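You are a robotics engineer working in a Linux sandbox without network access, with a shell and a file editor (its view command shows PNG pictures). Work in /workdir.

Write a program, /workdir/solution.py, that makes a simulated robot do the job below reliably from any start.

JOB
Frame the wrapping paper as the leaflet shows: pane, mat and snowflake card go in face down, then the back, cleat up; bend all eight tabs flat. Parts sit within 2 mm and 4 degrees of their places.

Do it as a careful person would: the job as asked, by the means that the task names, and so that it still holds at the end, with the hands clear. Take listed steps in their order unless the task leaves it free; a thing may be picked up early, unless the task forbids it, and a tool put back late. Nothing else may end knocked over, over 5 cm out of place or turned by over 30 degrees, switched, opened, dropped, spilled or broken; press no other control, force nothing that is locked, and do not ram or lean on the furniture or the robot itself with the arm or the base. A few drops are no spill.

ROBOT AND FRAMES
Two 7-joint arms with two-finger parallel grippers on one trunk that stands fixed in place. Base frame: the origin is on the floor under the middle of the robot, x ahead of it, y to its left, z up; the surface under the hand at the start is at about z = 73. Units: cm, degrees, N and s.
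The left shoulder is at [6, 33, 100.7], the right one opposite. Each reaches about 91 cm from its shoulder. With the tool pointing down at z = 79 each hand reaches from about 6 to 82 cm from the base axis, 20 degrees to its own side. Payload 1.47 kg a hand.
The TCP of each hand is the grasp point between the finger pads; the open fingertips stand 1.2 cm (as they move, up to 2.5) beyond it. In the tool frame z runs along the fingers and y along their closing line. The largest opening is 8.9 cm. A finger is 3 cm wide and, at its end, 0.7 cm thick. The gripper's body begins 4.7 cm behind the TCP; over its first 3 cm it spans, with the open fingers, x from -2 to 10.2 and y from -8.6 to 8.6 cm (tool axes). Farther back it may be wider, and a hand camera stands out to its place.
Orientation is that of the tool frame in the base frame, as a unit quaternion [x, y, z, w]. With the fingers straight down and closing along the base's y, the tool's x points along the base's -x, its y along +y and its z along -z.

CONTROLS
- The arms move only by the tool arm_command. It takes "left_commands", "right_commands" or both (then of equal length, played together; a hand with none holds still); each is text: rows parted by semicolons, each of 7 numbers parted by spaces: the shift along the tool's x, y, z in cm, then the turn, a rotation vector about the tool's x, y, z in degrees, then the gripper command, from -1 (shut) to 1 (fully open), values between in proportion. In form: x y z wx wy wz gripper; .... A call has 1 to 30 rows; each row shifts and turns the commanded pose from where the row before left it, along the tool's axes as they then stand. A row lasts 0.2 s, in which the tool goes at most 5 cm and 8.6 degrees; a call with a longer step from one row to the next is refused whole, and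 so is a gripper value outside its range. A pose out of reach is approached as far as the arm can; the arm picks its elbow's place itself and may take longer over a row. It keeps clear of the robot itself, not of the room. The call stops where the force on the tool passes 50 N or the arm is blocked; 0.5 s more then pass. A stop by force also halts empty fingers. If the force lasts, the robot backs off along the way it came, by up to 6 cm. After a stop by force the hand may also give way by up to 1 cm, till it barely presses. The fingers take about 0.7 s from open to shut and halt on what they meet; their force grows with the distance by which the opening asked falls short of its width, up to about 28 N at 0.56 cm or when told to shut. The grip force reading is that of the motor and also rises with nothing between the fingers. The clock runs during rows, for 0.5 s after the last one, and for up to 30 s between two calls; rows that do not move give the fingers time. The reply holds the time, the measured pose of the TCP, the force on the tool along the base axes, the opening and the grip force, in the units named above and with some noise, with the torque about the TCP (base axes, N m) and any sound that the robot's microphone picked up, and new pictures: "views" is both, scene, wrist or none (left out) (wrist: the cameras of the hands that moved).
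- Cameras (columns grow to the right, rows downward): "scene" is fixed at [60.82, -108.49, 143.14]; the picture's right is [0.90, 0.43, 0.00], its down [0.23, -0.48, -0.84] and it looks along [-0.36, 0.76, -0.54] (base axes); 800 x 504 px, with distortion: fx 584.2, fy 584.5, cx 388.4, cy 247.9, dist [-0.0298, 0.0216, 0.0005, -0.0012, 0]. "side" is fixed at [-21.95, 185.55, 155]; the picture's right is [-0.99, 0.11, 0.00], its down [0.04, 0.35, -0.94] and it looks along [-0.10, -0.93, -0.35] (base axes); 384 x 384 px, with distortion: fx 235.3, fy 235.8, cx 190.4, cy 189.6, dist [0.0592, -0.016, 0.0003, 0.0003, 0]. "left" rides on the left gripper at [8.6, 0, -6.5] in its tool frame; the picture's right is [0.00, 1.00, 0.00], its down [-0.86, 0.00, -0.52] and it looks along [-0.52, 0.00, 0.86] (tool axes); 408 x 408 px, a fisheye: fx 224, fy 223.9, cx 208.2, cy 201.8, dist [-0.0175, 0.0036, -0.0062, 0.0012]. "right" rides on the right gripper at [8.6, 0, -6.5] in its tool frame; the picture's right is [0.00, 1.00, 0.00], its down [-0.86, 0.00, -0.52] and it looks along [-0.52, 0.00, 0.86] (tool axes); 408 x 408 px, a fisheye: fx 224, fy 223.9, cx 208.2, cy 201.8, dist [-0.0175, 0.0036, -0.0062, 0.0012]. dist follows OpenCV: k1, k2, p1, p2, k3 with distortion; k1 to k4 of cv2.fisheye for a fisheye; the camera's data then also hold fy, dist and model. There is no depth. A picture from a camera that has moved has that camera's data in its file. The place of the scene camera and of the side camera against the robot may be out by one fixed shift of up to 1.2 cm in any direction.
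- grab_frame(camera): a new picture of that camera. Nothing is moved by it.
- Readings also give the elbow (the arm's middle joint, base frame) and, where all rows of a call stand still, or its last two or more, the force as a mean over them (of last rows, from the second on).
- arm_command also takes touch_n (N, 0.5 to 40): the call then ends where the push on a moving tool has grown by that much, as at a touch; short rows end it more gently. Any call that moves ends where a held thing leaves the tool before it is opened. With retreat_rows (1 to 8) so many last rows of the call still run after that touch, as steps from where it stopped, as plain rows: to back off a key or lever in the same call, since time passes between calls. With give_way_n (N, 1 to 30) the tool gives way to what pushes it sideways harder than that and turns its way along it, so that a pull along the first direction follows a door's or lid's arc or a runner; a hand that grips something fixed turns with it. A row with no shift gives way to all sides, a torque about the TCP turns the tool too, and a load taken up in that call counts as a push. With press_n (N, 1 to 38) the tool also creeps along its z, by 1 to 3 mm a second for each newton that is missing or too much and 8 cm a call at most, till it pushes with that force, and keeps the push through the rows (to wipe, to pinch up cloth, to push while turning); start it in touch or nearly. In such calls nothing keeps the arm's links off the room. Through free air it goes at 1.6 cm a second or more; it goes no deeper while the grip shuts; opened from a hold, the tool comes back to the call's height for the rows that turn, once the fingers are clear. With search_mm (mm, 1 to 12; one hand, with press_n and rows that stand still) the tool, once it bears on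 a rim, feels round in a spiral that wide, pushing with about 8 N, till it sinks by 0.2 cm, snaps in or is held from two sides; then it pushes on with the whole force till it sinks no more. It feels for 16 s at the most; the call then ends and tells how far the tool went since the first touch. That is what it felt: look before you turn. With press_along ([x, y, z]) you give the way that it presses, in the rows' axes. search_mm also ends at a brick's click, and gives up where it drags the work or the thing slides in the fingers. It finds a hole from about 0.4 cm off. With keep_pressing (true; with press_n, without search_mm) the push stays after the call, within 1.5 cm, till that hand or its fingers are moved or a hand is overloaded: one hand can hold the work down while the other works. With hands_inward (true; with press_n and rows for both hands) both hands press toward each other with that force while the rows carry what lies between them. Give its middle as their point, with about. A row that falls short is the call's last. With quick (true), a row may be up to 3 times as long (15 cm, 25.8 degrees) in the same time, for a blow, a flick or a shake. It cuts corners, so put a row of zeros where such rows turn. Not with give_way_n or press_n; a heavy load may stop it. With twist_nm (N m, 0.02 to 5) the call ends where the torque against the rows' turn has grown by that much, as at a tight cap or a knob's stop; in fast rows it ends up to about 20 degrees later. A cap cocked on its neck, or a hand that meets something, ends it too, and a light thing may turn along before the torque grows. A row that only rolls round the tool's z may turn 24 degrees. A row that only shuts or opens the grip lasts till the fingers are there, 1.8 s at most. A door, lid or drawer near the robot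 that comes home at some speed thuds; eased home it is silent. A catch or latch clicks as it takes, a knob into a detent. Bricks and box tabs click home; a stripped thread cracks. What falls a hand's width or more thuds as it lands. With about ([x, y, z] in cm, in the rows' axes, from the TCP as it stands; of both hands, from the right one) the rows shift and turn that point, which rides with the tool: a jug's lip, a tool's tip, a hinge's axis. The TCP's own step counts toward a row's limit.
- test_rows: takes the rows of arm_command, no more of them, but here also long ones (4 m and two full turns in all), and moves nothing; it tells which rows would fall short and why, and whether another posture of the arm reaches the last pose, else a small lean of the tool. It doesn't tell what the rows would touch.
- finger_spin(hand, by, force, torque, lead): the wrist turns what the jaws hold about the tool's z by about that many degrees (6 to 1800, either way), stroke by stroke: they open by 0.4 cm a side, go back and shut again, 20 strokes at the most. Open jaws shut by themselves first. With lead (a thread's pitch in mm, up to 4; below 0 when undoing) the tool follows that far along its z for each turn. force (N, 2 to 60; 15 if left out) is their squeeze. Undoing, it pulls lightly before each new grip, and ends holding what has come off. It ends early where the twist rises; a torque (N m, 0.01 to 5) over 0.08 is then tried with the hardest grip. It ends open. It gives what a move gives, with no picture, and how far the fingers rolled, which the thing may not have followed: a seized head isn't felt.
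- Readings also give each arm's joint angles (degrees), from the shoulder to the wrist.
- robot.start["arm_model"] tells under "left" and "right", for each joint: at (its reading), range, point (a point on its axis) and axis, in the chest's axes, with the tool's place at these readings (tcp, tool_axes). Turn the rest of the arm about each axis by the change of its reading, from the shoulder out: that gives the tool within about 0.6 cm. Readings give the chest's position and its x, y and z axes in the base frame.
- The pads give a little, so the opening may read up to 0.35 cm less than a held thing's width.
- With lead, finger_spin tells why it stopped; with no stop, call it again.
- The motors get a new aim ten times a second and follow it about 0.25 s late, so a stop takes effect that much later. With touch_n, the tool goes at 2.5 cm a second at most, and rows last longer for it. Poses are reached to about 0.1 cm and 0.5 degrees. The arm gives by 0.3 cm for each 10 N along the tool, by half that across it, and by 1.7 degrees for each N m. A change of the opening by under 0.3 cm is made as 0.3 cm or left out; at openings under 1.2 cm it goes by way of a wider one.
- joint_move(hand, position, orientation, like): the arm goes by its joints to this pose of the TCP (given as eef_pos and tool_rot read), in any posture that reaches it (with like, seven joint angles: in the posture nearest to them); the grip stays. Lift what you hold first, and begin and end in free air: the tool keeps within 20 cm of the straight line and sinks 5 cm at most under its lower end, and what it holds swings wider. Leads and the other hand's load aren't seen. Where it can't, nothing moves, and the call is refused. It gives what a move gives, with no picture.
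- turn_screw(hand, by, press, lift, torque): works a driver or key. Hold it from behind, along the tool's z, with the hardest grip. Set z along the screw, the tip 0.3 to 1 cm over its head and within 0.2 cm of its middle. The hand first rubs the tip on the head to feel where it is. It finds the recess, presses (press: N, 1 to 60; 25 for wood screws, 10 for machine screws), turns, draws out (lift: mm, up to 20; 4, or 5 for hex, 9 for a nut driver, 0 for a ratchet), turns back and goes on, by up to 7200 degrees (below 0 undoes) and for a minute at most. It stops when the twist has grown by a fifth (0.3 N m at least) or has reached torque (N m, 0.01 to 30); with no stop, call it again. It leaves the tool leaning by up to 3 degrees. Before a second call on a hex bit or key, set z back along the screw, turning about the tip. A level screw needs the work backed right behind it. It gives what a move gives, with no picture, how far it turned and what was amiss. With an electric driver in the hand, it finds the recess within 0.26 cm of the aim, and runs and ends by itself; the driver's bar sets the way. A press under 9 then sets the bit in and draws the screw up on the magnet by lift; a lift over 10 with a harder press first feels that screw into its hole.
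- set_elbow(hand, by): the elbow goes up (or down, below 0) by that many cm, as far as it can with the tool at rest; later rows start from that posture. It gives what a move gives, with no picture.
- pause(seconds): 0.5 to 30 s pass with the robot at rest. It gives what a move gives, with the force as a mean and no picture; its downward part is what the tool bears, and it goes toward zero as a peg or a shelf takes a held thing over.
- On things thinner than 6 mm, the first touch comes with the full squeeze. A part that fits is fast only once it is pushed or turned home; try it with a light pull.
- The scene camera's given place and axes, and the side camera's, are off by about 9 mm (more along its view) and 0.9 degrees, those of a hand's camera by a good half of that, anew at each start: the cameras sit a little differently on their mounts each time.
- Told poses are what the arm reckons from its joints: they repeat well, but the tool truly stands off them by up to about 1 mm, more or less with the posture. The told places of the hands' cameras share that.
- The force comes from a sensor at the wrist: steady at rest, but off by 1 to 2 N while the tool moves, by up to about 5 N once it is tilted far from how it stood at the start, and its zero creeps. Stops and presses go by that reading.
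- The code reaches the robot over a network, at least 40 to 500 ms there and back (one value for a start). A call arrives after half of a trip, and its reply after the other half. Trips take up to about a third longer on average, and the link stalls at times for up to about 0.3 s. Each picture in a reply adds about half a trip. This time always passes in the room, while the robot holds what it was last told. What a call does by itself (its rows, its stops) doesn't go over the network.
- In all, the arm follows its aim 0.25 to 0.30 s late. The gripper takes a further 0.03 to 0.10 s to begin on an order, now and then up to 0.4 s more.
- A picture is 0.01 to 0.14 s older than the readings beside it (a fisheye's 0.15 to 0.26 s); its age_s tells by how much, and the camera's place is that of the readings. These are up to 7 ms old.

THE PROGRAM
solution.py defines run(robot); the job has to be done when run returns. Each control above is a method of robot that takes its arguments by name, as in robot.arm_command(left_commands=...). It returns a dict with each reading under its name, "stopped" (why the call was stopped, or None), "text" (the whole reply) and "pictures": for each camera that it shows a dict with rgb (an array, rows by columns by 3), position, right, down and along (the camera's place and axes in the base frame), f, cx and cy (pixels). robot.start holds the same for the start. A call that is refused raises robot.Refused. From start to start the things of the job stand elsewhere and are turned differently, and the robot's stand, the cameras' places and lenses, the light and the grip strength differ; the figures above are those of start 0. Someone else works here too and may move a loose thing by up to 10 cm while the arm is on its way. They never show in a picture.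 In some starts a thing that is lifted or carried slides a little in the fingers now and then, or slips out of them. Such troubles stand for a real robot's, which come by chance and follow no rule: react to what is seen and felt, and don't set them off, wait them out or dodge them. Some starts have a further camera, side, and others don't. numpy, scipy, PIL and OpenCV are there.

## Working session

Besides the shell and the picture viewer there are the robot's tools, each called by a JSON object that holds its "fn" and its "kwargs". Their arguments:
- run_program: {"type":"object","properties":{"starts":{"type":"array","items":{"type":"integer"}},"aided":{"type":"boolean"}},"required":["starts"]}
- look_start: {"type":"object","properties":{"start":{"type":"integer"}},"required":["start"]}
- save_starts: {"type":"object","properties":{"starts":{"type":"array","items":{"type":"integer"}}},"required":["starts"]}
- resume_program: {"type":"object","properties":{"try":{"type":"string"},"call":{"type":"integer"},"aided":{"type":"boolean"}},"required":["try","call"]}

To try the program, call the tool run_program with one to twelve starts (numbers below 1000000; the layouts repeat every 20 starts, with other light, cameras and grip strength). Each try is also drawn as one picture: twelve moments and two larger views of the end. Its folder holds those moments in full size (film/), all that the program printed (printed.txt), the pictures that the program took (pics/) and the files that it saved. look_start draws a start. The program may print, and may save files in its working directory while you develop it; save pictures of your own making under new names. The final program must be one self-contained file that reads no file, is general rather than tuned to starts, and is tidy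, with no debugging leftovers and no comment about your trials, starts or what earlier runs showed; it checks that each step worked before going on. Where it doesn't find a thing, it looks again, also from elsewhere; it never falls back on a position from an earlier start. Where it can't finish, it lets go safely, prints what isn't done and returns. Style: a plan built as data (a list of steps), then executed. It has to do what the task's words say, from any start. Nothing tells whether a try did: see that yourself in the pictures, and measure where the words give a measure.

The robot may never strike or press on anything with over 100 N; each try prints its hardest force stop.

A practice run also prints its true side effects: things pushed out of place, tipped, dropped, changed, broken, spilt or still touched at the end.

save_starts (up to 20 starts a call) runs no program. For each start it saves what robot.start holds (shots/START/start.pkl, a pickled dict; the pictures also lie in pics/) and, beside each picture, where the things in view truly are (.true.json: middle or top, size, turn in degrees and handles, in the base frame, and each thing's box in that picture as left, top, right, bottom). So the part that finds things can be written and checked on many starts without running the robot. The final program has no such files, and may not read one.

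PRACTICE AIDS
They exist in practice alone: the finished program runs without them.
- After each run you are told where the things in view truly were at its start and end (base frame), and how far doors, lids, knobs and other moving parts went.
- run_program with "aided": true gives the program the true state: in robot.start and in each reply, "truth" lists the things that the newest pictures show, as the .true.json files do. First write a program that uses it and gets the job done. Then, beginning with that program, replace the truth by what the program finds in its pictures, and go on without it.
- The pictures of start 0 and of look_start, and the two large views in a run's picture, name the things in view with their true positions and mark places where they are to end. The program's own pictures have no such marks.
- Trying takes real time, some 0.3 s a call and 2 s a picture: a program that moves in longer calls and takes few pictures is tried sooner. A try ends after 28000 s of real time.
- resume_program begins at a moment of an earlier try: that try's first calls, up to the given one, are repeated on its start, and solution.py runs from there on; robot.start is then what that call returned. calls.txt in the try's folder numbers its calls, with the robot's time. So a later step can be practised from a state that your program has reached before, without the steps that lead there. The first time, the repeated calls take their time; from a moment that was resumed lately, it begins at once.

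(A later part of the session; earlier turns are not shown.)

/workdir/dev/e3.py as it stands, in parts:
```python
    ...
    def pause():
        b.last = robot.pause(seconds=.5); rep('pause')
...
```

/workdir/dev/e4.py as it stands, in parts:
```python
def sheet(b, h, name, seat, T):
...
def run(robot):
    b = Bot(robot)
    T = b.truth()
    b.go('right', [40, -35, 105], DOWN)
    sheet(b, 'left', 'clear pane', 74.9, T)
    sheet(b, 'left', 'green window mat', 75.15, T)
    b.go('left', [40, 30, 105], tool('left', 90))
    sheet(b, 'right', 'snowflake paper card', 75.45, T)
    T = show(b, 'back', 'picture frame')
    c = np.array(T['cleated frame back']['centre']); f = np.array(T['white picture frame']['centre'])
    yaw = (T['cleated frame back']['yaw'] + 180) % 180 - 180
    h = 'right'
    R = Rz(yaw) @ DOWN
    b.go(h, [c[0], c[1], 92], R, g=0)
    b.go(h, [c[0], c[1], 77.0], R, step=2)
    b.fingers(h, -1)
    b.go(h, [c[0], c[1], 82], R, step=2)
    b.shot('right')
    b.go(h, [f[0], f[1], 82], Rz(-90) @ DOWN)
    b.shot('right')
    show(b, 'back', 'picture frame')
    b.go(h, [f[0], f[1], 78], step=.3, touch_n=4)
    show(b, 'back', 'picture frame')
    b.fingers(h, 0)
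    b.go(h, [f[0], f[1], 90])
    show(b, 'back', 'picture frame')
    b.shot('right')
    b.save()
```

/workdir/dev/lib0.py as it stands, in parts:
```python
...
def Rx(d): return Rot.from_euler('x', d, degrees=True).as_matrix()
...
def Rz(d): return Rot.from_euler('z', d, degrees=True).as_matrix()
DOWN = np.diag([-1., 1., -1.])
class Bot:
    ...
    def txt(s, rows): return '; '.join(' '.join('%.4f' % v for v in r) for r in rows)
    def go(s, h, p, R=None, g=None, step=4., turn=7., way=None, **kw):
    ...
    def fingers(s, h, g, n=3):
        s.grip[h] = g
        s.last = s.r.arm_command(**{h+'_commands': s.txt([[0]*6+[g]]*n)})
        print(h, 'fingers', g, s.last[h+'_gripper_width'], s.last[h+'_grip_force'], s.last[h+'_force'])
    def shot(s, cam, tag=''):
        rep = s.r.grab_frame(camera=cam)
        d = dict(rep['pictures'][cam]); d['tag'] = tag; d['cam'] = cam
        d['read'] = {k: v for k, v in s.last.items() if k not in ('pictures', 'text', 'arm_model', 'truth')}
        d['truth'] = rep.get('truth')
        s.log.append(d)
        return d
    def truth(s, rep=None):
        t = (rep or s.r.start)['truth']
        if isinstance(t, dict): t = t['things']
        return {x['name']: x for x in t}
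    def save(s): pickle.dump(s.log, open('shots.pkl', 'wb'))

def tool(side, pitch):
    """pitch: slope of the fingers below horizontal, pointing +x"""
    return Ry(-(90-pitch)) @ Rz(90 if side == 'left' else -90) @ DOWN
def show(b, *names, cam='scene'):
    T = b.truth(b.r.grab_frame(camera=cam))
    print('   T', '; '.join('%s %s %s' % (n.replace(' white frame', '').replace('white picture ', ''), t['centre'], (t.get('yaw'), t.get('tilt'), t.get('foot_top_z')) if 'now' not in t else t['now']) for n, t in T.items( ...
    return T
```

{"fn": "run_program", "kwargs": {"starts": [0], "aided": true}}

```text
start 0: the program crashed; ended at 53 s after 37 calls; force stops 0; side effects: none; picture: runs/006_start0/film.png
truly, at the start (base frame, cm): clear pane middle [45.3, 20.0, 81.5], turned -90.0 degrees; green window mat middle [60.3, 20.0, 81.5], turned -90.0 degrees; snowflake paper card middle [62.3, -26.0, 81.5], turned -90.0 degrees; cleated frame back middle [50.6, -33.7, 74.7], turned 68.0 degrees; lower left white frame tab middle [48.8, 4.4, 76.7], turned to 95.0 degrees (shut 0.0, open 100.0); upper left white frame tab middle [56.0, 4.4, 76.7], turned to 95.0 degrees (shut 0.0, open 100.0); white picture frame middle [52.4, -3.0, 75.0], turned -90.0 degrees; upper right white frame tab middle [56.0, -10.4, 76.7], turned to 95.0 degrees (shut 0.0, open 100.0); picture project board middle [60.4, -3.0, 75.1], turned -90.0 degrees; picture leaflet middle [77.5, -3.0, 87.2], turned -90.0 degrees; peppermint box middle [38.0, 48.0, 74.4], turned -180.0 degrees; shirt gift box middle [60.2, 46.5, 74.7], turned -90.0 degrees
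truly, at the end (base frame, cm): clear pane middle [52.6, -2.9, 75.0], turned -90.0 degrees; green window mat middle [52.6, -2.9, 75.3], turned -90.0 degrees; snowflake paper card middle [62.3, -26.0, 81.5], turned -90.0 degrees; cleated frame back middle [50.6, -33.7, 74.7], turned 68.0 degrees; peppermint box middle [38.0, 48.0, 74.4], turned -180.0 degrees; lower right white frame tab middle [48.9, -10.4, 76.7], turned to 95.0 degrees (shut 0.0, open 100.0); shirt gift box middle [60.2, 46.5, 74.7], turned -90.0 degrees; upper right white frame tab middle [56.1, -10.4, 76.7], turned to 95.0 degrees (shut 0.0, open 100.0); upper left white frame tab middle [56.1, 4.5, 76.7], turned to 95.0 degrees (shut 0.0, open 100.0); folded green t-shirt middle [63.3, 46.6, 74.4], turned -90.0 degrees
truly, parts that move: lower left white frame tab turns from 0 (shut) to 100 (open) degrees: 95 at the start, 95 to 95 on the way, 95 at the end; upper left white frame tab turns from 0 (shut) to 100 (open) degrees: 95 at the start, 95 to 95 on the way, 95 at the end; upper right white frame tab turns from 0 (shut) to 100 (open) degrees: 95 at the start, 95 to 95 on the way, 95 at the end; lower right white frame tab turns from 0 (shut) to 100 (open) degrees: 95 at the start, 95 to 95 on the way, 95 at the end
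 ang 0.11 F [0.4, 0.0, 0.7] w 3.61 q [28.1, 29.7, -19.6, 89.5, 11.4, 70.1, -84.3] 
left fingers -1 0.27 24.6 [0.2, 0.2, 0.0]
left go [61.98 20.   94.59] err [-0.02  0.09 -0.02] ang 0.25 F [-0.2, 0.2, -0.6] w 0.27 q [27.0, 28.7, -19.4, 82.0, 10.4, 78.4, -83.6] 
left go [49.88 -3.   96.87] err [-0.03 -0.01  0.02] ang 0.21 F [0.5, 0.3, 0.0] w 0.27 q [53.4, 13.3, -13.0, 102.7, -4.0, 56.7, -47.0] 
left go [45.   -3.   84.66] err [ 0.02  0.02 -0.01] ang 0.34 F [-0.1, 0.2, -0.7] w 0.27 q [80.9, 20.2, -21.9, 133.1, -104.1, 50.4, 63.2] 
left go [45.   -3.   83.16] err [-0.02  0.01  0.03] ang 0.09 F [0.1, -0.1, -0.1] w 0.27 q [80.5, 22.7, -21.4, 132.3, -104.6, 50.4, 65.3] 
left go [45.2  -3.   81.21] err [0.01 0.02 0.01] ang 0.20 F [0.0, -0.3, -0.3] w 0.27 q [79.8, 26.3, -20.8, 131.1, -105.8, 50.3, 68.3] 
left go [45.5  -3.   81.01] err [-0.07  0.03 -0.01] ang 0.20 F [0.3, -0.1, -0.2] w 0.27 q [79.5, 26.9, -20.8, 130.7, -106.1, 50.1, 68.6] 
   T green window mat [52.7, -3.0, 78.0] (-90.0, 22, [75.2, 80.9]); frame [52.5, -3.0, 75.0] (-90.0, 0, [73.9, 76.2])
left fingers -0.3 3.08 0.0 [0.3, -0.2, 0.0]
left go [46.   -3.   80.38] err [-0.1   0.    0.04] ang 0.08 F [0.2, 0.2, -0.2] w 3.08 q [65.3, 21.1, -19.2, 127.2, -78.8, 22.7, 31.1] 
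   T green window mat [52.8, -2.9, 76.8] (-90.0, 12, [75.2, 78.5]); frame [52.5, -3.0, 75.0] (-90.0, 0, [73.9, 76.2])
left go [44.5  -3.   80.58] err [-0.04  0.01  0.05] ang 0.15 F [0.3, 0.0, 0.0] w 3.08 q [66.4, 19.3, -18.6, 129.2, -79.0, 24.1, 32.2] 
   T green window mat [52.6, -2.9, 75.3] (-90.0, 0, [75.2, 75.5]); frame [52.5, -3.0, 75.0] (-90.0, 0, [73.9, 76.2])
left go [44.   -3.   95.38] err [-0.13  0.03 -0.02] ang 0.26 F [0.2, 0.2, 0.0] w 3.08 q [65.4, -1.3, -13.6, 130.2, -56.0, 37.7, 3.5] 
left go [ 40  30 105] err [-0.01  0.1  -0.06] ang 0.11 F [0.1, -0.1, 0.0] w 3.08 q [60.9, -39.0, -41.1, 127.6, -24.4, 84.4, -60.6] 
   T 
Traceback (most recent call last):
  File "solution.py", line 98, in run
    sheet(b, 'right', 'snowflake paper card', 75.45, T)
    ~~~~~^^^^^^^^^^^^^^^^^^^^^^^^^^^^^^^^^^^^^^^^^^^^^^
  File "solution.py", line 63, in sheet
    f = np.array(show(b, 'picture frame')['white picture frame']['centre'])
                 ~~~~~~~~~~~~~~~~~~~~~~~~^^^^^^^^^^^^^^^^^^^^^^^
KeyError: 'white picture frame'
```

```bash
cd /workdir; grep "   T" runs/006_start0/printed.txt | cut -c1-200; tail -3 runs/006_start0/calls.txt
```

```text
   T frame [52.4, -3.0, 75.0] (-90.0, 0, [73.9, 76.2])
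   T clear pane [52.7, -3.0, 77.8] (-90.0, 22, [74.9, 80.6]); frame [52.4, -3.0, 75.0] (-90.0, 0, [73.9, 76.2])
   T clear pane [52.8, -2.9, 76.6] (-90.0, 12, [74.9, 78.2]); frame [52.5, -3.0, 75.0] (-90.0, 0, [73.9, 76.2])
   T clear pane [52.6, -2.9, 75.0] (-90.0, 0, [74.9, 75.2]); frame [52.5, -3.0, 75.0] (-90.0, 0, [73.9, 76.2])
   T frame [52.5, -3.0, 75.0] (-90.0, 0, [73.9, 76.2])
   T green window mat [52.7, -3.0, 78.0] (-90.0, 22, [75.2, 80.9]); frame [52.5, -3.0, 75.0] (-90.0, 0, [73.9, 76.2])
   T green window mat [52.8, -2.9, 76.8] (-90.0, 12, [75.2, 78.5]); frame [52.5, -3.0, 75.0] (-90.0, 0, [73.9, 76.2])
   T green window mat [52.6, -2.9, 75.3] (-90.0, 0, [75.2, 75.5]); frame [52.5, -3.0, 75.0] (-90.0, 0, [73.9, 76.2])
   T 
35 50.3 s arm_command
36 53.0 s arm_command
37 53.1 s grab_frame
```

```bash
cd /workdir/dev; python3 - <<'E'
s=open('lib0.py').read()
s=s.replace("""def show(b, *names, cam='scene'):
    T = b.truth(b.r.grab_frame(camera=cam))
""","""KNOWN = {}
def show(b, *names, cams=('right', 'left')):
    T = {}
    for cam in cams: T.update(b.truth(b.r.grab_frame(camera=cam)))
    KNOWN.update(T)
""").replace("    return T\n","    return KNOWN\n")
open('lib0.py','w').write(s)
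s=open('e4.py').read()
s=s.replace("""    T = b.truth()
    b.go('right', [40, -35, 105], DOWN)
    sheet(b, 'left', 'clear pane', 74.9, T)
    sheet(b, 'left', 'green window mat', 75.15, T)
    b.go('left', [40, 30, 105], tool('left', 90))
""","    T = show(b, 'card')\n")
open('e4.py','w').write(s)
E
cat lib0.py e4.py > ../solution.py
```

```text
(no output)
```

{"fn": "resume_program", "kwargs": {"try": "006_start0", "call": 36, "aided": true}}

```text
start 0: the program crashed; ended at 54 s after 4 calls; force stops 0; side effects: none; picture: runs/007_start0/film.png
truly, at the start (base frame, cm): clear pane middle [45.3, 20.0, 81.5], turned -90.0 degrees; green window mat middle [60.3, 20.0, 81.5], turned -90.0 degrees; snowflake paper card middle [62.3, -26.0, 81.5], turned -90.0 degrees; cleated frame back middle [50.6, -33.7, 74.7], turned 68.0 degrees; lower left white frame tab middle [48.8, 4.4, 76.7], turned to 95.0 degrees (shut 0.0, open 100.0); upper left white frame tab middle [56.0, 4.4, 76.7], turned to 95.0 degrees (shut 0.0, open 100.0); white picture frame middle [52.4, -3.0, 75.0], turned -90.0 degrees; upper right white frame tab middle [56.0, -10.4, 76.7], turned to 95.0 degrees (shut 0.0, open 100.0); picture project board middle [60.4, -3.0, 75.1], turned -90.0 degrees; picture leaflet middle [77.5, -3.0, 87.2], turned -90.0 degrees; peppermint box middle [38.0, 48.0, 74.4], turned -180.0 degrees; shirt gift box middle [60.2, 46.5, 74.7], turned -90.0 degrees
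truly, at the end (base frame, cm): clear pane middle [52.6, -2.9, 75.0], turned -90.0 degrees; green window mat middle [52.6, -2.9, 75.3], turned -90.0 degrees; snowflake paper card middle [62.3, -26.0, 81.5], turned -90.0 degrees; cleated frame back middle [50.6, -33.7, 74.7], turned 68.0 degrees; peppermint box middle [38.0, 48.0, 74.4], turned -180.0 degrees; lower right white frame tab middle [48.9, -10.4, 76.7], turned to 95.0 degrees (shut 0.0, open 100.0); lower left white frame tab middle [48.9, 4.5, 76.7], turned to 95.0 degrees (shut 0.0, open 100.0); shirt gift box middle [60.2, 46.5, 74.7], turned -90.0 degrees; upper right white frame tab middle [56.1, -10.4, 76.7], turned to 95.0 degrees (shut 0.0, open 100.0); upper left white frame tab middle [56.1, 4.5, 76.7], turned to 95.0 degrees (shut 0.0, open 100.0); folded green t-shirt middle [63.3, 46.6, 74.4], turned -90.0 degrees
truly, parts that move: lower left white frame tab turns from 0 (shut) to 100 (open) degrees: 95 at the start, 95 to 95 on the way, 95 at the end; upper left white frame tab turns from 0 (shut) to 100 (open) degrees: 95 at the start, 95 to 95 on the way, 95 at the end; upper right white frame tab turns from 0 (shut) to 100 (open) degrees: 95 at the start, 95 to 95 on the way, 95 at the end; lower right white frame tab turns from 0 (shut) to 100 (open) degrees: 95 at the start, 95 to 95 on the way, 95 at the end
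   T snowflake paper card [62.3, -26.0, 81.5] (-90.0, 97, [74.4, 88.7])
   T 
Traceback (most recent call last):
  File "solution.py", line 97, in run
    sheet(b, 'right', 'snowflake paper card', 75.45, T)
    ~~~~~^^^^^^^^^^^^^^^^^^^^^^^^^^^^^^^^^^^^^^^^^^^^^^
  File "solution.py", line 66, in sheet
    f = np.array(show(b, 'picture frame')['white picture frame']['centre'])
                 ~~~~~~~~~~~~~~~~~~~~~~~~^^^^^^^^^^^^^^^^^^^^^^^
KeyError: 'white picture frame'
```

```bash
cd /workdir/dev; python3 - <<'E'
s=open('e4.py').read()
s=s.replace("f = np.array(show(b, 'picture frame')['white picture frame']['centre'])","f = np.array([52.52, -2.95, 75])").replace("f = np.array(T['white picture frame']['centre'])","f = np.array([52.55, -2.95, 75])")
open('e4.py','w').write(s)
E
cat lib0.py e4.py > ../solution.py
```

```text
(no output)
```

{"fn": "resume_program", "kwargs": {"try": "006_start0", "call": 36, "aided": true}}

```text
start 0: the program ran to its end; ended at 98 s after 40 calls; force stops 0; side effects: none; picture: runs/008_start0/film.png
truly, at the start (base frame, cm): clear pane middle [45.3, 20.0, 81.5], turned -90.0 degrees; green window mat middle [60.3, 20.0, 81.5], turned -90.0 degrees; snowflake paper card middle [62.3, -26.0, 81.5], turned -90.0 degrees; cleated frame back middle [50.6, -33.7, 74.7], turned 68.0 degrees; lower left white frame tab middle [48.8, 4.4, 76.7], turned to 95.0 degrees (shut 0.0, open 100.0); upper left white frame tab middle [56.0, 4.4, 76.7], turned to 95.0 degrees (shut 0.0, open 100.0); white picture frame middle [52.4, -3.0, 75.0], turned -90.0 degrees; upper right white frame tab middle [56.0, -10.4, 76.7], turned to 95.0 degrees (shut 0.0, open 100.0); picture project board middle [60.4, -3.0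, 75.1], turned -90.0 degrees; picture leaflet middle [77.5, -3.0, 87.2], turned -90.0 degrees; peppermint box middle [38.0, 48.0, 74.4], turned -180.0 degrees; shirt gift box middle [60.2, 46.5, 74.7], turned -90.0 degrees
truly, at the end (base frame, cm): green window mat middle [52.6, -2.8, 75.3], turned -90.0 degrees; snowflake paper card middle [52.6, -2.8, 75.6], turned -90.0 degrees; cleated frame back middle [52.6, -2.9, 76.6], turned 90.0 degrees; white picture frame middle [52.6, -2.9, 75.0], turned -90.0 degrees; upper right white frame tab middle [56.1, -10.3, 76.7], turned to 95.0 degrees (shut 0.0, open 100.0); lower right white frame tab middle [48.9, -10.3, 76.7], turned to 95.0 degrees (shut 0.0, open 100.0); far left white frame tab middle [60.0, 0.7, 76.7], turned to 95.0 degrees (shut 0.0, open 100.0); upper left white frame tab middle [56.2, 4.5, 76.7], turned to 95.0 degrees (shut 0.0, open 100.0); near left white frame tab middle [45.1, 0.7, 76.7], turned to 95.0 degrees (shut 0.0, open 100.0); lower left white frame tab middle [49.0, 4.5, 76.7], turned to 95.0 degrees (shut 0.0, open 100.0); picture project board middle [60.4, -3.0, 75.1], turned -90.0 degrees; picture leaflet middle [77.5, -3.0, 87.2], turned -90.0 degrees; peppermint box middle [38.0, 48.0, 74.4], turned -180.0 degrees; shirt gift box middle [60.2, 46.5, 74.7], turned -90.0 degrees; folded green t-shirt middle [63.3, 46.6, 74.4], turned -90.0 degrees
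truly, parts that move: lower left white frame tab turns from 0 (shut) to 100 (open) degrees: 95 at the start, 95 to 95 on the way, 95 at the end; upper left white frame tab turns from 0 (shut) to 100 (open) degrees: 95 at the start, 95 to 95 on the way, 95 at the end; upper right white frame tab turns from 0 (shut) to 100 (open) degrees: 95 at the start, 95 to 95 on the way, 95 at the end; lower right white frame tab turns from 0 (shut) to 100 (open) degrees: 95 at the start, 95 to 95 on the way, 95 at the end; far left white frame tab turns from 0 (shut) to 100 (open) degrees: 95 at the start, 95 to 95 on the way, 95 at the end; near right white frame tab turns from 0 (shut) to 100 (open) degrees: 95 at the start, 95 to 95 on the way, 95 at the end; near left white frame tab turns from 0 (shut) to 100 (open) degrees: 95 at the start, 95 to 95 on the way, 95 at the end; far right white frame tab turns from 0 (shut) to 100 (open) degrees: 95 at the start, 95 to 95 on the way, 95 at the end
.31] err [-0.03  0.02  0.05] ang 0.11 F [-0.8, 0.1, 0.9] w 0.27 q [167.5, -44.8, -113.0, 144.5, -130.8, 89.3, 52.4] 
   T snowflake paper card [53.0, -2.8, 78.5] (-90.0, 22, [75.7, 81.4]); frame [52.5, -2.9, 75.0] (-90.0, 0, [73.9, 76.2])
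right fingers -0.3 3.08 0.1 [-1.0, 0.2, 0.8]
right go [46.02 -2.95 80.68] err [-0.01  0.02  0.07] ang 0.18 F [-1.0, 0.1, -0.2] w 3.08 q [150.1, -48.4, -101.5, 136.9, -109.5, 65.7, 27.9] 
   T snowflake paper card [52.8, -2.8, 77.3] (-90.0, 14, [75.4, 79.1]); frame [52.6, -2.9, 75.0] (-90.0, 0, [73.9, 76.2])
right go [44.52 -2.95 80.88] err [-0.03  0.04  0.01] ang 0.13 F [-0.7, 0.0, 0.1] w 3.08 q [149.7, -47.5, -99.9, 139.0, -108.6, 66.5, 29.5] 
   T snowflake paper card [52.6, -2.8, 75.6] (-90.0, 0, [75.5, 75.8]); frame [52.6, -2.9, 75.0] (-90.0, 0, [73.9, 76.2])
right go [44.02 -2.95 95.68] err [ 0.02 -0.01  0.08] ang 0.34 F [-0.3, 0.0, 0.3] w 3.08 q [131.5, -44.3, -70.6, 136.5, -87.1, 72.1, 11.9] 
   T cleated frame back [50.6, -33.7, 74.7] (68.0, 0, [73.9, 75.6]); frame [52.6, -2.9, 75.0] (-90.0, 0, [73.9, 76.2])
right go [ 50.6 -33.7  92. ] err [-0.08 -0.05 -0.01] ang 0.36 F [0.2, 0.1, -0.1] w 4.41 q [100.3, -66.5, -75.8, 120.9, -62.3, 89.4, -24.0] 
right go [ 50.6 -33.7  77. ] err [-0.13  0.06 -0.08] ang 0.32 F [0.2, 0.0, 0.5] w 4.41 q [103.2, -73.5, -95.3, 127.1, -79.4, 76.2, -19.9] 
right fingers -1 1.6 27.8 [0.4, 0.1, 0.2]
right go [ 50.6 -33.7  82. ] err [-0.08  0.   -0.08] ang 0.26 F [0.1, -0.4, -0.9] w 1.6 q [101.5, -71.1, -88.4, 126.5, -73.4, 80.3, -21.2] 
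right go [52.55 -2.95 82.  ] err [ 0.06  0.07 -0.1 ] ang 0.34 F [0.3, 0.1, -0.7] w 1.6 q [153.6, -71.3, -95.6, 101.6, -72.5, 81.0, -16.7] 
   T cleated frame back [52.7, -2.8, 79.8] (90.0, 0, [78.9, 80.7]); frame [52.6, -2.9, 75.0] (-90.0, 0, [73.9, 76.2])
right go [52.55 -2.95 78.  ] err [-0.06  0.03  0.69] ang 0.30 F [0.2, 0.0, 0.8] w 1.6 q [154.2, -73.1, -98.8, 102.2, -74.7, 78.4, -16.2] stopped in row 14 (right hand): the force on the tool changed by as much as was asked; the commanded pose now lies on the row's line, as far along as the tool got
   T cleated frame back [52.6, -2.9, 76.6] (90.0, 0, [75.7, 77.4]); frame [52.6, -2.9, 75.0] (-90.0, 0, [73.9, 76.2])
right fingers 0 4.41 0.1 [0.0, 0.0, 0.4]
right go [52.55 -2.95 90.  ] err [ 0.02 -0.03  0.08] ang 0.26 F [0.2, 0.2, 0.2] w 4.41 q [153.3, -65.7, -88.9, 97.6, -65.5, 87.9, -19.1] 
   T cleated frame back [52.6, -2.9, 76.6] (90.0, 0, [75.8, 77.4]); frame [52.6, -2.9, 75.0] (-90.0, 0, [73.9, 76.2])
```

```bash
cd /workdir/dev; tail -2 ../runs/008_start0/calls.txt; cat > e5.py <<'E'
def tabs(b, h):
    T = b.truth(b.r.grab_frame(camera=h))
    T.update(b.truth(b.r.grab_frame(camera='scene')))
    return ' '.join('%s:%s' % (''.join(w[0] for w in n.split()[:2]), t['now']) for n, t in T.items() if 'now' in t and t['now'] != 95), [t['centre'] for n, t in T.items() if 'picture frame' in n or 'back' in n]
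def run(robot):
    b = Bot(robot)
    h = 'right'
    b.fingers(h, -1)
    R = Rz(-180) @ DOWN
    b.go(h, [49.0, -11.5, 85], R)
    b.go(h, [49.0, -11.5, 79.3], R, step=1)
    b.shot(h)
    b.quiet = True
    for y in np.arange(-11.2, -9.5, .2):
        r = b.go(h, [49.0, y, 79.3], R)
        r = robot.pause(seconds=.5)
        print(r[h+'_eef_pos'], r[h+'_force'], *tabs(b, h))
    b.shot(h)
    b.go(h, [49.0, y, 88], R)
    b.shot(h)
    b.save()
E
cat lib0.py e5.py > ../solution.py
```

```text
75 98.0 s grab_frame
76 98.3 s grab_frame
```

{"fn": "resume_program", "kwargs": {"try": "008_start0", "call": 76, "aided": true}}

```text
start 0: the program ran to its end; ended at 131 s after 43 calls; force stops 0; side effects: none; picture: runs/009_start0/film.png
truly, at the start (base frame, cm): clear pane middle [45.3, 20.0, 81.5], turned -90.0 degrees; green window mat middle [60.3, 20.0, 81.5], turned -90.0 degrees; snowflake paper card middle [62.3, -26.0, 81.5], turned -90.0 degrees; cleated frame back middle [50.6, -33.7, 74.7], turned 68.0 degrees; lower left white frame tab middle [48.8, 4.4, 76.7], turned to 95.0 degrees (shut 0.0, open 100.0); upper left white frame tab middle [56.0, 4.4, 76.7], turned to 95.0 degrees (shut 0.0, open 100.0); white picture frame middle [52.4, -3.0, 75.0], turned -90.0 degrees; upper right white frame tab middle [56.0, -10.4, 76.7], turned to 95.0 degrees (shut 0.0, open 100.0); picture project board middle [60.4, -3.0, 75.1], turned -90.0 degrees; picture leaflet middle [77.5, -3.0, 87.2], turned -90.0 degrees; peppermint box middle [38.0, 48.0, 74.4], turned -180.0 degrees; shirt gift box middle [60.2, 46.5, 74.7], turned -90.0 degrees
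truly, at the end (base frame, cm): clear pane middle [52.7, -1.8, 75.0], turned -92.0 degrees; green window mat middle [52.7, -1.7, 75.3], turned -92.0 degrees; snowflake paper card middle [52.7, -1.7, 75.6], turned -92.0 degrees; cleated frame back middle [52.7, -1.8, 76.6], turned 88.0 degrees; near right white frame tab middle [45.1, -5.1, 76.7], turned to 95.0 degrees (shut 0.0, open 100.0); upper right white frame tab middle [56.0, -9.3, 76.7], turned to 95.0 degrees (shut 0.0, open 100.0); white picture frame middle [52.7, -1.8, 75.0], turned -92.0 degrees; far right white frame tab middle [59.9, -5.7, 76.7], turned to 95.0 degrees (shut 0.0, open 100.0); near left white frame tab middle [45.4, 2.1, 76.7], turned to 95.0 degrees (shut 0.0, open 100.0); lower left white frame tab middle [49.4, 5.8, 76.7], turned to 95.0 degrees (shut 0.0, open 100.0); far left white frame tab middle [60.2, 1.5, 76.7], turned to 95.0 degrees (shut 0.0, open 100.0); picture project board middle [60.4, -3.0, 75.1], turned -90.0 degrees; upper left white frame tab middle [56.6, 5.5, 76.7], turned to 95.0 degrees (shut 0.0, open 100.0); picture leaflet middle [77.5, -3.0, 87.2], turned -90.0 degrees; peppermint box middle [38.0, 48.0, 74.4], turned -180.0 degrees; shirt gift box middle [60.2, 46.5, 74.7], turned -90.0 degrees
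truly, parts that move: lower left white frame tab turns from 0 (shut) to 100 (open) degrees: 95 at the start, 95 to 95 on the way, 95 at the end; upper left white frame tab turns from 0 (shut) to 100 (open) degrees: 95 at the start, 95 to 95 on the way, 95 at the end; upper right white frame tab turns from 0 (shut) to 100 (open) degrees: 95 at the start, 95 to 95 on the way, 95 at the end; lower right white frame tab turns from 0 (shut) to 100 (open) degrees: 95 at the start, 95 to 95 on the way, 95 at the end; far left white frame tab turns from 0 (shut) to 100 (open) degrees: 95 at the start, 95 to 95 on the way, 95 at the end; near left white frame tab turns from 0 (shut) to 100 (open) degrees: 95 at the start, 95 to 95 on the way, 95 at the end; near right white frame tab turns from 0 (shut) to 100 (open) degrees: 95 at the start, 95 to 95 on the way, 95 at the end; far right white frame tab turns from 0 (shut) to 100 (open) degrees: 95 at the start, 95 to 95 on the way, 95 at the end
right fingers -1 0.0 21.3 [0.1, 0.1, -0.1]
right go [ 49.  -11.5  85. ] err [ 0.04 -0.03  0.02] ang 0.32 F [0.1, 0.1, 0.3] w 0.0 q [134.1, -56.1, -93.4, 118.9, -60.5, 71.9, 67.2] 
right go [ 49.  -11.5  79.3] err [-0.03 -0.06  0.05] ang 0.23 F [0.5, -0.1, 0.2] w 0.0 q [136.9, -59.5, -100.6, 120.3, -66.8, 66.9, 69.5] 
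[48.95, -11.23, 79.37] [0.2, 0.0, 0.1]  [[52.6, -2.9, 76.6], [52.6, -2.9, 75.0]]
[48.96, -11.02, 79.39] [0.2, -0.1, 0.4]  [[52.6, -2.9, 76.6], [52.6, -2.9, 75.0]]
[49.04, -10.87, 79.39] [0.3, 0.2, 0.2]  [[52.6, -2.8, 76.6], [52.6, -2.9, 75.0]]
[49.01, -10.63, 79.37] [0.1, 0.0, 0.1]  [[52.6, -2.6, 76.6], [52.6, -2.7, 75.0]]
[49.03, -10.45, 79.37] [0.1, -0.6, 0.2]  [[52.7, -2.5, 76.6], [52.6, -2.5, 75.0]]
[49.07, -10.22, 79.38] [0.2, 0.0, 0.0]  [[52.7, -2.3, 76.6], [52.6, -2.3, 75.0]]
[48.97, -10.06, 79.39] [0.2, -0.9, 0.2]  [[52.7, -2.2, 76.6], [52.6, -2.1, 75.0]]
[48.96, -9.82, 79.37] [0.2, 0.1, -0.2]  [[52.7, -1.9, 76.6], [52.7, -1.9, 75.0]]
[48.97, -9.64, 79.41] [0.4, -0.7, 0.1]  [[52.7, -1.8, 76.6], [52.7, -1.8, 75.0]]
```

```bash
cd /workdir/dev; cat > e5.py <<'E'
def tabs(b, h):
    T = b.truth(b.r.grab_frame(camera=h))
    T.update(b.truth(b.r.grab_frame(camera='left')))
    return ' '.join('%s:%s' % (''.join(w[0] for w in n.split()[:2]), t['now']) for n, t in T.items() if 'now' in t and t['now'] != 95), [t['centre'] for n, t in T.items() if 'picture frame' in n or 'back' in n]
def run(robot):
    b = Bot(robot)
    h = 'right'
    b.fingers(h, -1)
    R = Rz(-180) @ DOWN
    b.go(h, [49.0, -11.5, 85], R)
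    L = Rx(-30) @ DOWN
    tip = np.array([52.6, 2.0, 76.05])
    off = L @ [0, .7, 2.45]
    b.go('left', tip-off+[0, 0, 15], L, g=-1)
    b.go('left', tip-off+[0, 0, .6], L)
    b.go('left', tip-off+[0, 0, -.5], L, touch_n=3, step=.2)
    r = b.last = robot.arm_command(left_commands=b.txt([[0]*6+[-1]]*8), press_n=20, press_along=list(L.T @ [0, 0, -1]), keep_pressing=True)
    print(r['stopped'], r['left_eef_pos'], r['left_force'])
    b.go(h, [49.0, -11.5, 79.1], R, step=1)
    b.shot(h)
    b.quiet = True
    for y in np.arange(-11.0, -9.3, .2):
        r = b.go(h, [49.0, y, 79.1], R)
        r = robot.pause(seconds=.5)
        print(r[h+'_eef_pos'], r[h+'_force'], r['left_force'], *tabs(b, h))
    b.shot(h)
    for z in np.arange(79.0, 78.2, -.15):
        r = b.go(h, [49.0, y, z], R)
        r = robot.pause(seconds=.5)
        print(r[h+'_eef_pos'], r[h+'_force'], r['left_force'], *tabs(b, h))
    b.go(h, [49.0, y, 88], R)
    print(*tabs(b, h))
    b.shot(h); b.shot('scene')
    b.save()
E
cat lib0.py e5.py > ../solution.py
```

```text
(no output)
```

{"fn": "resume_program", "kwargs": {"try": "008_start0", "call": 76, "aided": true}}

```text
start 0: the program ran to its end; ended at 157 s after 74 calls; force stops 0; side effects: wf backing is still touched; picture: runs/010_start0/film.png
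truly, at the start (base frame, cm): clear pane middle [45.3, 20.0, 81.5], turned -90.0 degrees; green window mat middle [60.3, 20.0, 81.5], turned -90.0 degrees; snowflake paper card middle [62.3, -26.0, 81.5], turned -90.0 degrees; cleated frame back middle [50.6, -33.7, 74.7], turned 68.0 degrees; lower left white frame tab middle [48.8, 4.4, 76.7], turned to 95.0 degrees (shut 0.0, open 100.0); upper left white frame tab middle [56.0, 4.4, 76.7], turned to 95.0 degrees (shut 0.0, open 100.0); white picture frame middle [52.4, -3.0, 75.0], turned -90.0 degrees; upper right white frame tab middle [56.0, -10.4, 76.7], turned to 95.0 degrees (shut 0.0, open 100.0); picture project board middle [60.4, -3.0, 75.1], turned -90.0 degrees; picture leaflet middle [77.5, -3.0, 87.2], turned -90.0 degrees; peppermint box middle [38.0, 48.0, 74.4], turned -180.0 degrees; shirt gift box middle [60.2, 46.5, 74.7], turned -90.0 degrees
truly, at the end (base frame, cm): green window mat middle [52.8, -3.1, 75.3], turned -90.0 degrees; snowflake paper card middle [52.8, -3.1, 75.6], turned -90.0 degrees; cleated frame back middle [52.9, -3.2, 76.6], turned 90.0 degrees; upper left white frame tab middle [56.4, 4.4, 76.7], turned to 95.0 degrees (shut 0.0, open 100.0); lower left white frame tab middle [49.2, 4.4, 76.7], turned to 95.0 degrees (shut 0.0, open 100.0); white picture frame middle [52.7, -3.0, 75.0], turned -90.0 degrees; far left white frame tab middle [60.2, 0.5, 76.7], turned to 95.0 degrees (shut 0.0, open 100.0); near left white frame tab middle [45.3, 0.6, 76.7], turned to 95.0 degrees (shut 0.0, open 100.0); picture project board middle [60.4, -3.0, 75.1], turned -90.0 degrees; far right white frame tab middle [60.1, -6.7, 76.7], turned to 95.0 degrees (shut 0.0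, open 100.0); near right white frame tab middle [45.3, -6.6, 76.7], turned to 95.0 degrees (shut 0.0, open 100.0); lower right white frame tab middle [49.1, -9.8, 76.2], turned to 1.0 degrees (shut 0.0, open 100.0); upper right white frame tab middle [56.3, -10.5, 76.7], turned to 95.0 degrees (shut 0.0, open 100.0); picture leaflet middle [77.5, -3.0, 87.2], turned -90.0 degrees; shirt gift box middle [60.2, 46.5, 74.7], turned -90.0 degrees
truly, parts that move: lower left white frame tab turns from 0 (shut) to 100 (open) degrees: 95 at the start, 95 to 95 on the way, 95 at the end; upper left white frame tab turns from 0 (shut) to 100 (open) degrees: 95 at the start, 95 to 95 on the way, 95 at the end; upper right white frame tab turns from 0 (shut) to 100 (open) degrees: 95 at the start, 95 to 95 on the way, 95 at the end; lower right white frame tab turns from 0 (shut) to 100 (open) degrees: 95 at the start, 1 to 95 on the way, 1 at the end; far left white frame tab turns from 0 (shut) to 100 (open) degrees: 95 at the start, 95 to 95 on the way, 95 at the end; near left white frame tab turns from 0 (shut) to 100 (open) degrees: 95 at the start, 95 to 95 on the way, 95 at the end; near right white frame tab turns from 0 (shut) to 100 (open) degrees: 95 at the start, 95 to 95 on the way, 95 at the end; far right white frame tab turns from 0 (shut) to 100 (open) degrees: 95 at the start, 95 to 95 on the way, 95 at the end
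 -1 0.0 21.2 [0.1, 0.1, -0.1]
right go [ 49.  -11.5  85. ] err [0.03 0.01 0.06] ang 0.20 F [0.3, 0.0, 0.3] w 0.0 q [133.9, -56.0, -93.2, 119.1, -60.7, 71.7, 67.1] 
left go [52.6   2.62 93.52] err [ 0.07 -0.06 -0.04] ang 0.16 F [0.4, 0.0, -0.4] w 0.0 q [133.5, -46.4, -96.8, 115.6, -28.8, 43.9, -134.2] 
left go [52.6   2.62 79.12] err [-0.03  0.04 -0.05] ang 0.16 F [0.2, 0.2, 0.2] w 0.0 q [144.8, -54.0, -117.1, 119.3, -39.3, 26.9, -134.0] 
left go [52.6   2.62 78.02] err [ 0.04 -0.07  0.32] ang 0.12 F [0.2, 0.1, 1.2] w 0.0 q [145.6, -54.7, -118.2, 118.9, -40.0, 26.2, -133.7] stopped in row 6 (left hand): the force on the tool changed by as much as was asked; the commanded pose now lies on the row's line, as far along as the tool got
None [52.74, 2.45, 78.18] [-4.0, 3.1, 19.5]
right go [ 49.  -11.5  79.1] err [0.01 0.   0.06] ang 0.11 F [0.0, 0.2, 0.2] w 0.0 q [137.3, -58.8, -101.4, 120.4, -66.6, 65.8, 69.4] 
[48.97, -11.02, 79.2] [0.2, 0.1, 0.2] [-3.6, 2.5, 19.0]  [[52.8, -3.1, 76.6], [52.7, -3.0, 75.0]]
[48.96, -10.88, 79.21] [-0.5, -2.1, 0.3] [-3.2, 2.2, 18.9] lr:91.2 [[52.8, -3.1, 76.6], [52.7, -3.0, 75.0]]
[48.98, -10.71, 79.22] [-0.6, -2.2, 0.1] [-3.1, 2.1, 18.5] lr:77.6 [[52.8, -3.1, 76.6], [52.7, -3.0, 75.0]]
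[49.02, -10.54, 79.15] [-0.1, -2.6, -0.3] [-2.9, 2.1, 18.8] lr:67.1 [[52.8, -3.1, 76.6], [52.7, -3.0, 75.0]]
[49.02, -10.25, 79.22] [1.3, -1.9, 1.1] [-2.8, 1.7, 18.3] lr:51.2 [[52.8, -3.1, 76.6], [52.7, -3.0, 75.0]]
[48.98, -10.02, 79.25] [-0.4, -1.2, 0.6] [-2.1, 2.1, 19.7] lr:42.8 [[52.8, -3.1, 76.6], [52.7, -3.0, 75.0]]
[48.98, -9.82, 79.22] [-0.1, -0.3, 0.8] [-2.0, 2.1, 19.5] lr:34.4 [[52.8, -3.1, 76.6], [52.7, -3.0, 75.0]]
[48.99, -9.58, 79.24] [0.4, 0.1, 0.6] [-2.1, 2.0, 19.3]  [[52.8, -3.1, 76.6], [52.7, -3.0, 75.0]]
[49.01, -9.39, 79.22] [0.3, 0.2, 0.0] [-1.9, 1.5, 19.4]  [[52.8, -3.1, 76.6], [52.7, -3.0, 75.0]]
[49.01, -9.4, 79.16] [1.0, -0.2, 2.0] [-1.7, 1.5, 19.2]  [[52.8, -3.1, 76.6], [52.7, -3.0, 75.0]]
[48.98, -9.37, 79.03] [0.7, 0.5, 2.4] [-1.5, 1.3, 19.2]  [[52.8, -3.1, 76.6], [52.7, -3.0, 75.0]]
[48.99, -9.37, 78.91] [1.1, 0.3, 2.2] [-1.5, 1.5, 19.2]  [[52.8, -3.1, 76.6], [52.7, -3.0, 75.0]]
[48.97, -9.35, 78.81] [0.4, -0.2, 4.7] [-1.5, 1.1, 19.1]  [[52.8, -3.2, 76.6], [52.7, -3.0, 75.0]]
[48.97, -9.35, 78.76] [-0.3, 0.9, 5.4] [-1.3, 1.3, 18.8]  [[52.8, -3.2, 76.6], [52.7, -3.0, 75.0]]
[48.98, -9.35, 78.64] [-0.6, 0.4, 6.2] [-1.3, 1.1, 18.8]  [[52.9, -3.2, 76.6], [52.7, -3.0, 75.0]]
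lr:1.0 [[52.9, -3.2, 76.6], [52.7, -3.0, 75.0]]
```

```bash
cd /workdir/dev
cat > p1_geom.py <<'E'
"""Frame the wrapping paper: pane, mat and card face down, then the back, then the eight tabs.

Units are cm, degrees and N. A pose is a 4 x 4 matrix in the base frame.
The picture frame's own axes: origin in the middle of its rim, x away from the robot, z up.
A part's own axes are parallel to those once it lies in the frame, with the origin in its middle.
"""
from dataclasses import dataclass

import cv2
import numpy as np
from scipy.ndimage import gaussian_filter1d
from scipy.optimize import least_squares
from scipy.spatial.transform import Rotation


class Failed(Exception):
    """A step did not do what it should."""


# ---------------------------------------------------------------- poses

def shift(x=0.0, y=0.0, z=0.0):
    pose = np.eye(4)
    pose[:3, 3] = x, y, z
    return pose


def turn(x=0.0, y=0.0, z=0.0):
    """The pose that turns by a rotation vector."""
    pose = np.eye(4)
    pose[:3, :3] = cv2.Rodrigues(np.radians([x, y, z], dtype=float))[0]
    return pose


def nudge(six):
    return shift(*six[:3]) @ turn(*six[3:])


def inv(pose):
    return np.linalg.inv(pose)


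def apply(pose, points):
    return np.asarray(points, float) @ pose[:3, :3].T + pose[:3, 3]


def rotvec(pose):
    return Rotation.from_matrix(pose[:3, :3]).as_rotvec(degrees=True)


def heading(pose):
    """How far a pose is turned about the vertical, told by its y axis."""
    return np.degrees(np.arctan2(-pose[0, 1], pose[1, 1]))


def at(point, orientation):
    pose = orientation.copy()
    pose[:3, 3] = point
    return pose


def apart(a, b):
    """Distance and angle between two poses."""
    return np.linalg.norm(a[:3, 3] - b[:3, 3]), np.linalg.norm(rotvec(inv(a) @ b))


DOWN = turn(y=180)
E
cat > p3_arm.py <<'E'


# ---------------------------------------------------------------- arms

class Arm:
    """One arm. Rows are steps from the commanded pose, so that pose is tracked here as `aim`."""

    def __init__(self, robot, side):
        self.robot, self.side = robot, side
        self.out = 1 if side == "left" else -1
        self.mount = np.zeros(6)
        self.reading = robot.start
        self.aim = self.pose
        self.grip = float(np.clip(2 * self.opening / FULL_OPENING - 1, -1, 1))
        self.errors = []

    @property
    def pose(self):
        pose = shift(*self.reading[self.side + "_eef_pos"])
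        pose[:3, :3] = Rotation.from_quat(self.reading[self.side + "_tool_rot"]).as_matrix()
        return pose

    @property
    def opening(self):
        return self.reading[self.side + "_gripper_width"]

    @property
    def force(self):
        return np.array(self.reading[self.side + "_force"])

    def upright(self, swing=90.0, lean=0.0):
        """Fingers down, the camera swung from the robot's side inward, the fingers leaning toward it."""
        return turn(z=self.out * swing) @ turn(y=lean) @ DOWN

    def send(self, rows, **options):
        text = "; ".join(" ".join(f"{v:.4f}" for v in (*row, self.grip)) for row in rows)
        self.reading = self.robot.arm_command(**{self.side + "_commands": text}, **options)
        return self.reading["stopped"]

    def rows_through(self, poses, step, swing):
        rows, start = [], self.aim
        for goal in poses:
            way, spin = goal[:3, 3] - start[:3, 3], rotvec(inv(start) @ goal)
            n = int(max(1, np.ceil(np.linalg.norm(way) / step), np.ceil(np.linalg.norm(spin) / swing)))
            for i in range(n):
                rows.append((*((start @ turn(*spin * i / n))[:3, :3].T @ way / n), *spin / n))
            start = goal
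        return rows

    def move(self, *poses, step=4.0, swing=7.0, **options):
        """Go through the poses in straight lines. Returns why the arm stopped early, or None."""
        rows = self.rows_through(poses, step, swing)
        stopped = None
        for i in range(0, len(rows), 30):
            stopped = self.send(rows[i:i + 30], **options)
            if stopped:
                break
        distance, angle = apart(self.pose, poses[-1])
        if stopped or distance > 0.7 or angle > 3:
            self.resync()
            return stopped or "out of reach"
        self.aim = poses[-1]
        return None

    def resync(self):
        self.aim, self.errors = self.pose, []

    def go(self, *poses, **options):
        """A move through free air, which has to arrive."""
        stopped = self.move(*poses, **options)
        if stopped:
            raise Failed(f"the {self.side} arm did not arrive: {stopped}")
        self.errors = self.errors[-5:] + [self.pose[:3, 3] - self.aim[:3, 3]]
        drift = np.mean(self.errors, axis=0) * len(self.errors) / (len(self.errors) + 0.5)
        self.aim = shift(*drift) @ self.aim
        self.errors = [error - drift for error in self.errors]

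    def fingers(self, opening):
        self.grip = float(np.clip(2 * opening / FULL_OPENING - 1, -1, 1))
        self.send([(0,) * 6] * 3)

    def reposture(self, pose, like):
        """Go by the joints, so that the arm arrives with its elbow up and room in every joint."""
        self.reading = self.robot.joint_move(
            hand=self.side, position=pose[:3, 3].tolist(),
            orientation=Rotation.from_matrix(pose[:3, :3]).as_quat().tolist(), like=list(like))
        self.resync()

    def rise(self, height):
        if self.aim[2, 3] < height - 0.5:
            self.go(shift(z=height - self.aim[2, 3]) @ self.aim)

    def camera_at(self, point, orientation):
        """The tool's pose that puts the hand's camera at a point."""
        return at(point, orientation) @ shift(*-CAMERA)
E
cat > spy.py <<'E'


# ======== dev only
import pickle as _pk, time as _tm
class Spy:
    def __init__(s, robot):
        s._r = robot; s.start = robot.start; s.Refused = robot.Refused; s.log = []; s.last = robot.start; s.tag = ''; s.f = open('moves.txt', 'w'); s.n = 0
        s.known = {}
    def _truth(s, rep):
        for t in rep.get('truth') or []: s.known[t['name']] = t
    def __getattr__(s, name):
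        def call(**kw):
            s.n += 1
            try: rep = getattr(s._r, name)(**kw)
            except s._r.Refused as e:
                s.f.write(f'{s.n} {name} REFUSED {e}\n'); s.f.flush(); raise
            s._truth(rep)
            if name == 'grab_frame':
                d = dict(rep['pictures'][kw['camera']]); d.update(tag=s.tag, cam=kw['camera'], truth=rep.get('truth'), n=s.n, read={k: v for k, v in s.last.items() if k not in ('pictures', 'text', 'arm_model', 'truth')})
                s.log.append(d); s.f.write(f"{s.n} PIC {len(s.log)-1} {kw['camera']} {s.tag}\n")
            elif name != 'test_rows':
                s.last = rep
                hs = [h for h in ('left', 'right') if h+'_commands' in kw or kw.get('hand') == h] or ['left', 'right']
                for h in hs: s.f.write(f"{s.n} t{rep['time']} {name[:5]} {h[0]} {rep[h+'_eef_pos']} F{rep[h+'_force']} w{rep[h+'_gripper_width']} q{[int(v) for v in rep[h+'_joint angles']]} {(rep['stopped'] or '')[:90]} {' '.join(l for l in rep['text'].splitlines() if 'sound' in l or 'short' in l or 'heard' in l)[:200]}\n")
            s.f.flush()
            return rep
        return call
    def save(s): _pk.dump(s.log, open('shots.pkl', 'wb'))
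E
cat > e6.py <<'E'
FULL_OPENING = 8.9
CAMERA = np.array([8.6, 0, -6.5])
LIKE = [25, 0, -10, 115, 0, 70, -75]
def run(robot):
    robot = Spy(robot)
    try: job(robot)
    finally: robot.save()
def job(robot):
    robot._truth(robot.start); K = robot.known
    A = {s: Arm(robot, s) for s in ('left', 'right')}
    def pic(a, tag): robot.tag = tag; return robot.grab_frame(camera=a.side)
    def home(a): return at([36, a.out*30, 106], a.upright())
    for a in A.values():
        a.rise(104)
        a.reposture(at([36, a.out*22, 108], a.upright(30)), [25, 0, -10, 115, 0, 70, -135])
    for a in A.values(): pic(a, 'survey')
    for a in A.values(): a.go(home(a))
    F = shift(*K['white picture frame']['centre'][:2], 76.15)
    def over(a): return a.camera_at(apply(F, [2, a.out*1, 26]), a.upright(90, 15))
    for a in A.values():
        for cam, o in (([-7, 2, 24], turn(z=a.out*25) @ turn(y=-5) @ DOWN), ([2, 1, 26], a.upright(90, 15)), ([-2, 6, 22], a.upright(160, 35)), ([-2, 14, 21], a.upright(100, 50))):
            r = a.move(a.camera_at(apply(F, [cam[0], cam[1]*a.out, cam[2]]), o)); pic(a, 'calib')
            if r: print('calib', a.side, cam, r)
        a.go(home(a))
    for name, side, seat, t in (('clear pane', 'left', -1.25, .25), ('green window mat', 'left', -1.0, .3), ('snowflake paper card', 'right', -.7, .3)):
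        a = A[side]; o = A['left' if side == 'right' else 'right']
        c = np.array(K[name]['centre'])
        S = shift(*c) @ turn(y=97.3)
        a.go(a.camera_at(c + [-10, 0, 24], a.upright(90, 15))); pic(a, 'stand ' + name)
        G = shift(-7.7) @ turn(y=-90) @ a.upright()
        a.fingers(3.5)
        a.go(S @ shift(-6) @ G); a.go(S @ G, step=2)
        a.fingers(0)
        a.go(S @ shift(-5) @ G, step=2)
        def held(x, z, pitch=22): return F @ shift(x, 0, z) @ turn(y=pitch) @ shift(-7.2, 0, t/2) @ G
        hover = held(2.5, 3.5)
        lifted = S @ shift(-9) @ G
        mid = at([(hover[0, 3] + lifted[0, 3])/2 - 1, F[1, 3] + a.out*8, 96], turn(y=55) @ G)
        a.go(lifted, mid, hover)
        o.go(over(o)); pic(o, 'held ' + name)
        print(name, a.opening, K[name]['centre'], K[name]['tilt'])
        a.go(held(6.6, 1.8)); pic(o, 'near ' + name)
        a.go(held(6.8, .3), step=.5)
        r = a.move(held(7.0, seat+.15), step=.3, touch_n=3)
        if r: print(r)
        a.fingers(3.0)
        N = apply(a.aim, [0, 0, .5]) + 1.5*a.aim[:3, 1]*-np.sign(a.aim[2, 1])
        o.go(home(o))
        way = [shift(*(N + [-.01*k, 0, -.015*k])) @ turn(y=k) @ shift(*-N) @ a.aim for k in (7, 14, 21, 28)]
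        a.go(*way); a.go(shift(-1.5, 0, .2) @ a.aim, step=.2)
        a.go(shift(0, 0, 8) @ a.aim, home(a))
        a.fingers(8.9)
        a.go(a.camera_at(apply(F, [0, 0, 20]), a.upright(90, 15))); pic(a, 'in ' + name)
        print(name, K[name]['centre'], K[name]['tilt'], K['white picture frame']['centre'])
        a.go(home(a))
    a = A['right']
    c = np.array(K['cleated frame back']['centre'])
    a.go(a.camera_at(c + [0, 0, 26], a.upright(90, 15))); pic(a, 'back')
    c = np.array(K['cleated frame back']['centre']); yaw = K['cleated frame back']['yaw']
    o = a.upright((-yaw - 20) % 180 + 20)
    a.fingers(5)
    a.go(at([*c[:2], 86], o)); pic(a, 'back close')
    a.go(at([*c[:2], 76.95], o), step=2); a.fingers(0)
    a.go(at([*c[:2], 85], o), step=2)
    a.go(at(apply(F, [0, -6, 8.5]), a.upright())); pic(a, 'back held')
    a.go(at(apply(F, [0.1, 0, 5]), a.upright())); pic(a, 'back near')
    print(a.move(at(apply(F, [0.1, 0, 2]), a.upright()), step=.3, touch_n=4), a.pose[2, 3])
    a.fingers(5); a.rise(90); a.fingers(8.9)
    a.go(a.camera_at(apply(F, [0, 0, 20]), a.upright(90, 15))); pic(a, 'in back')
    a.go(home(a))
E
cat p1_geom.py p3_arm.py spy.py e6.py > ../solution.py
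```

```text
(no output)
```

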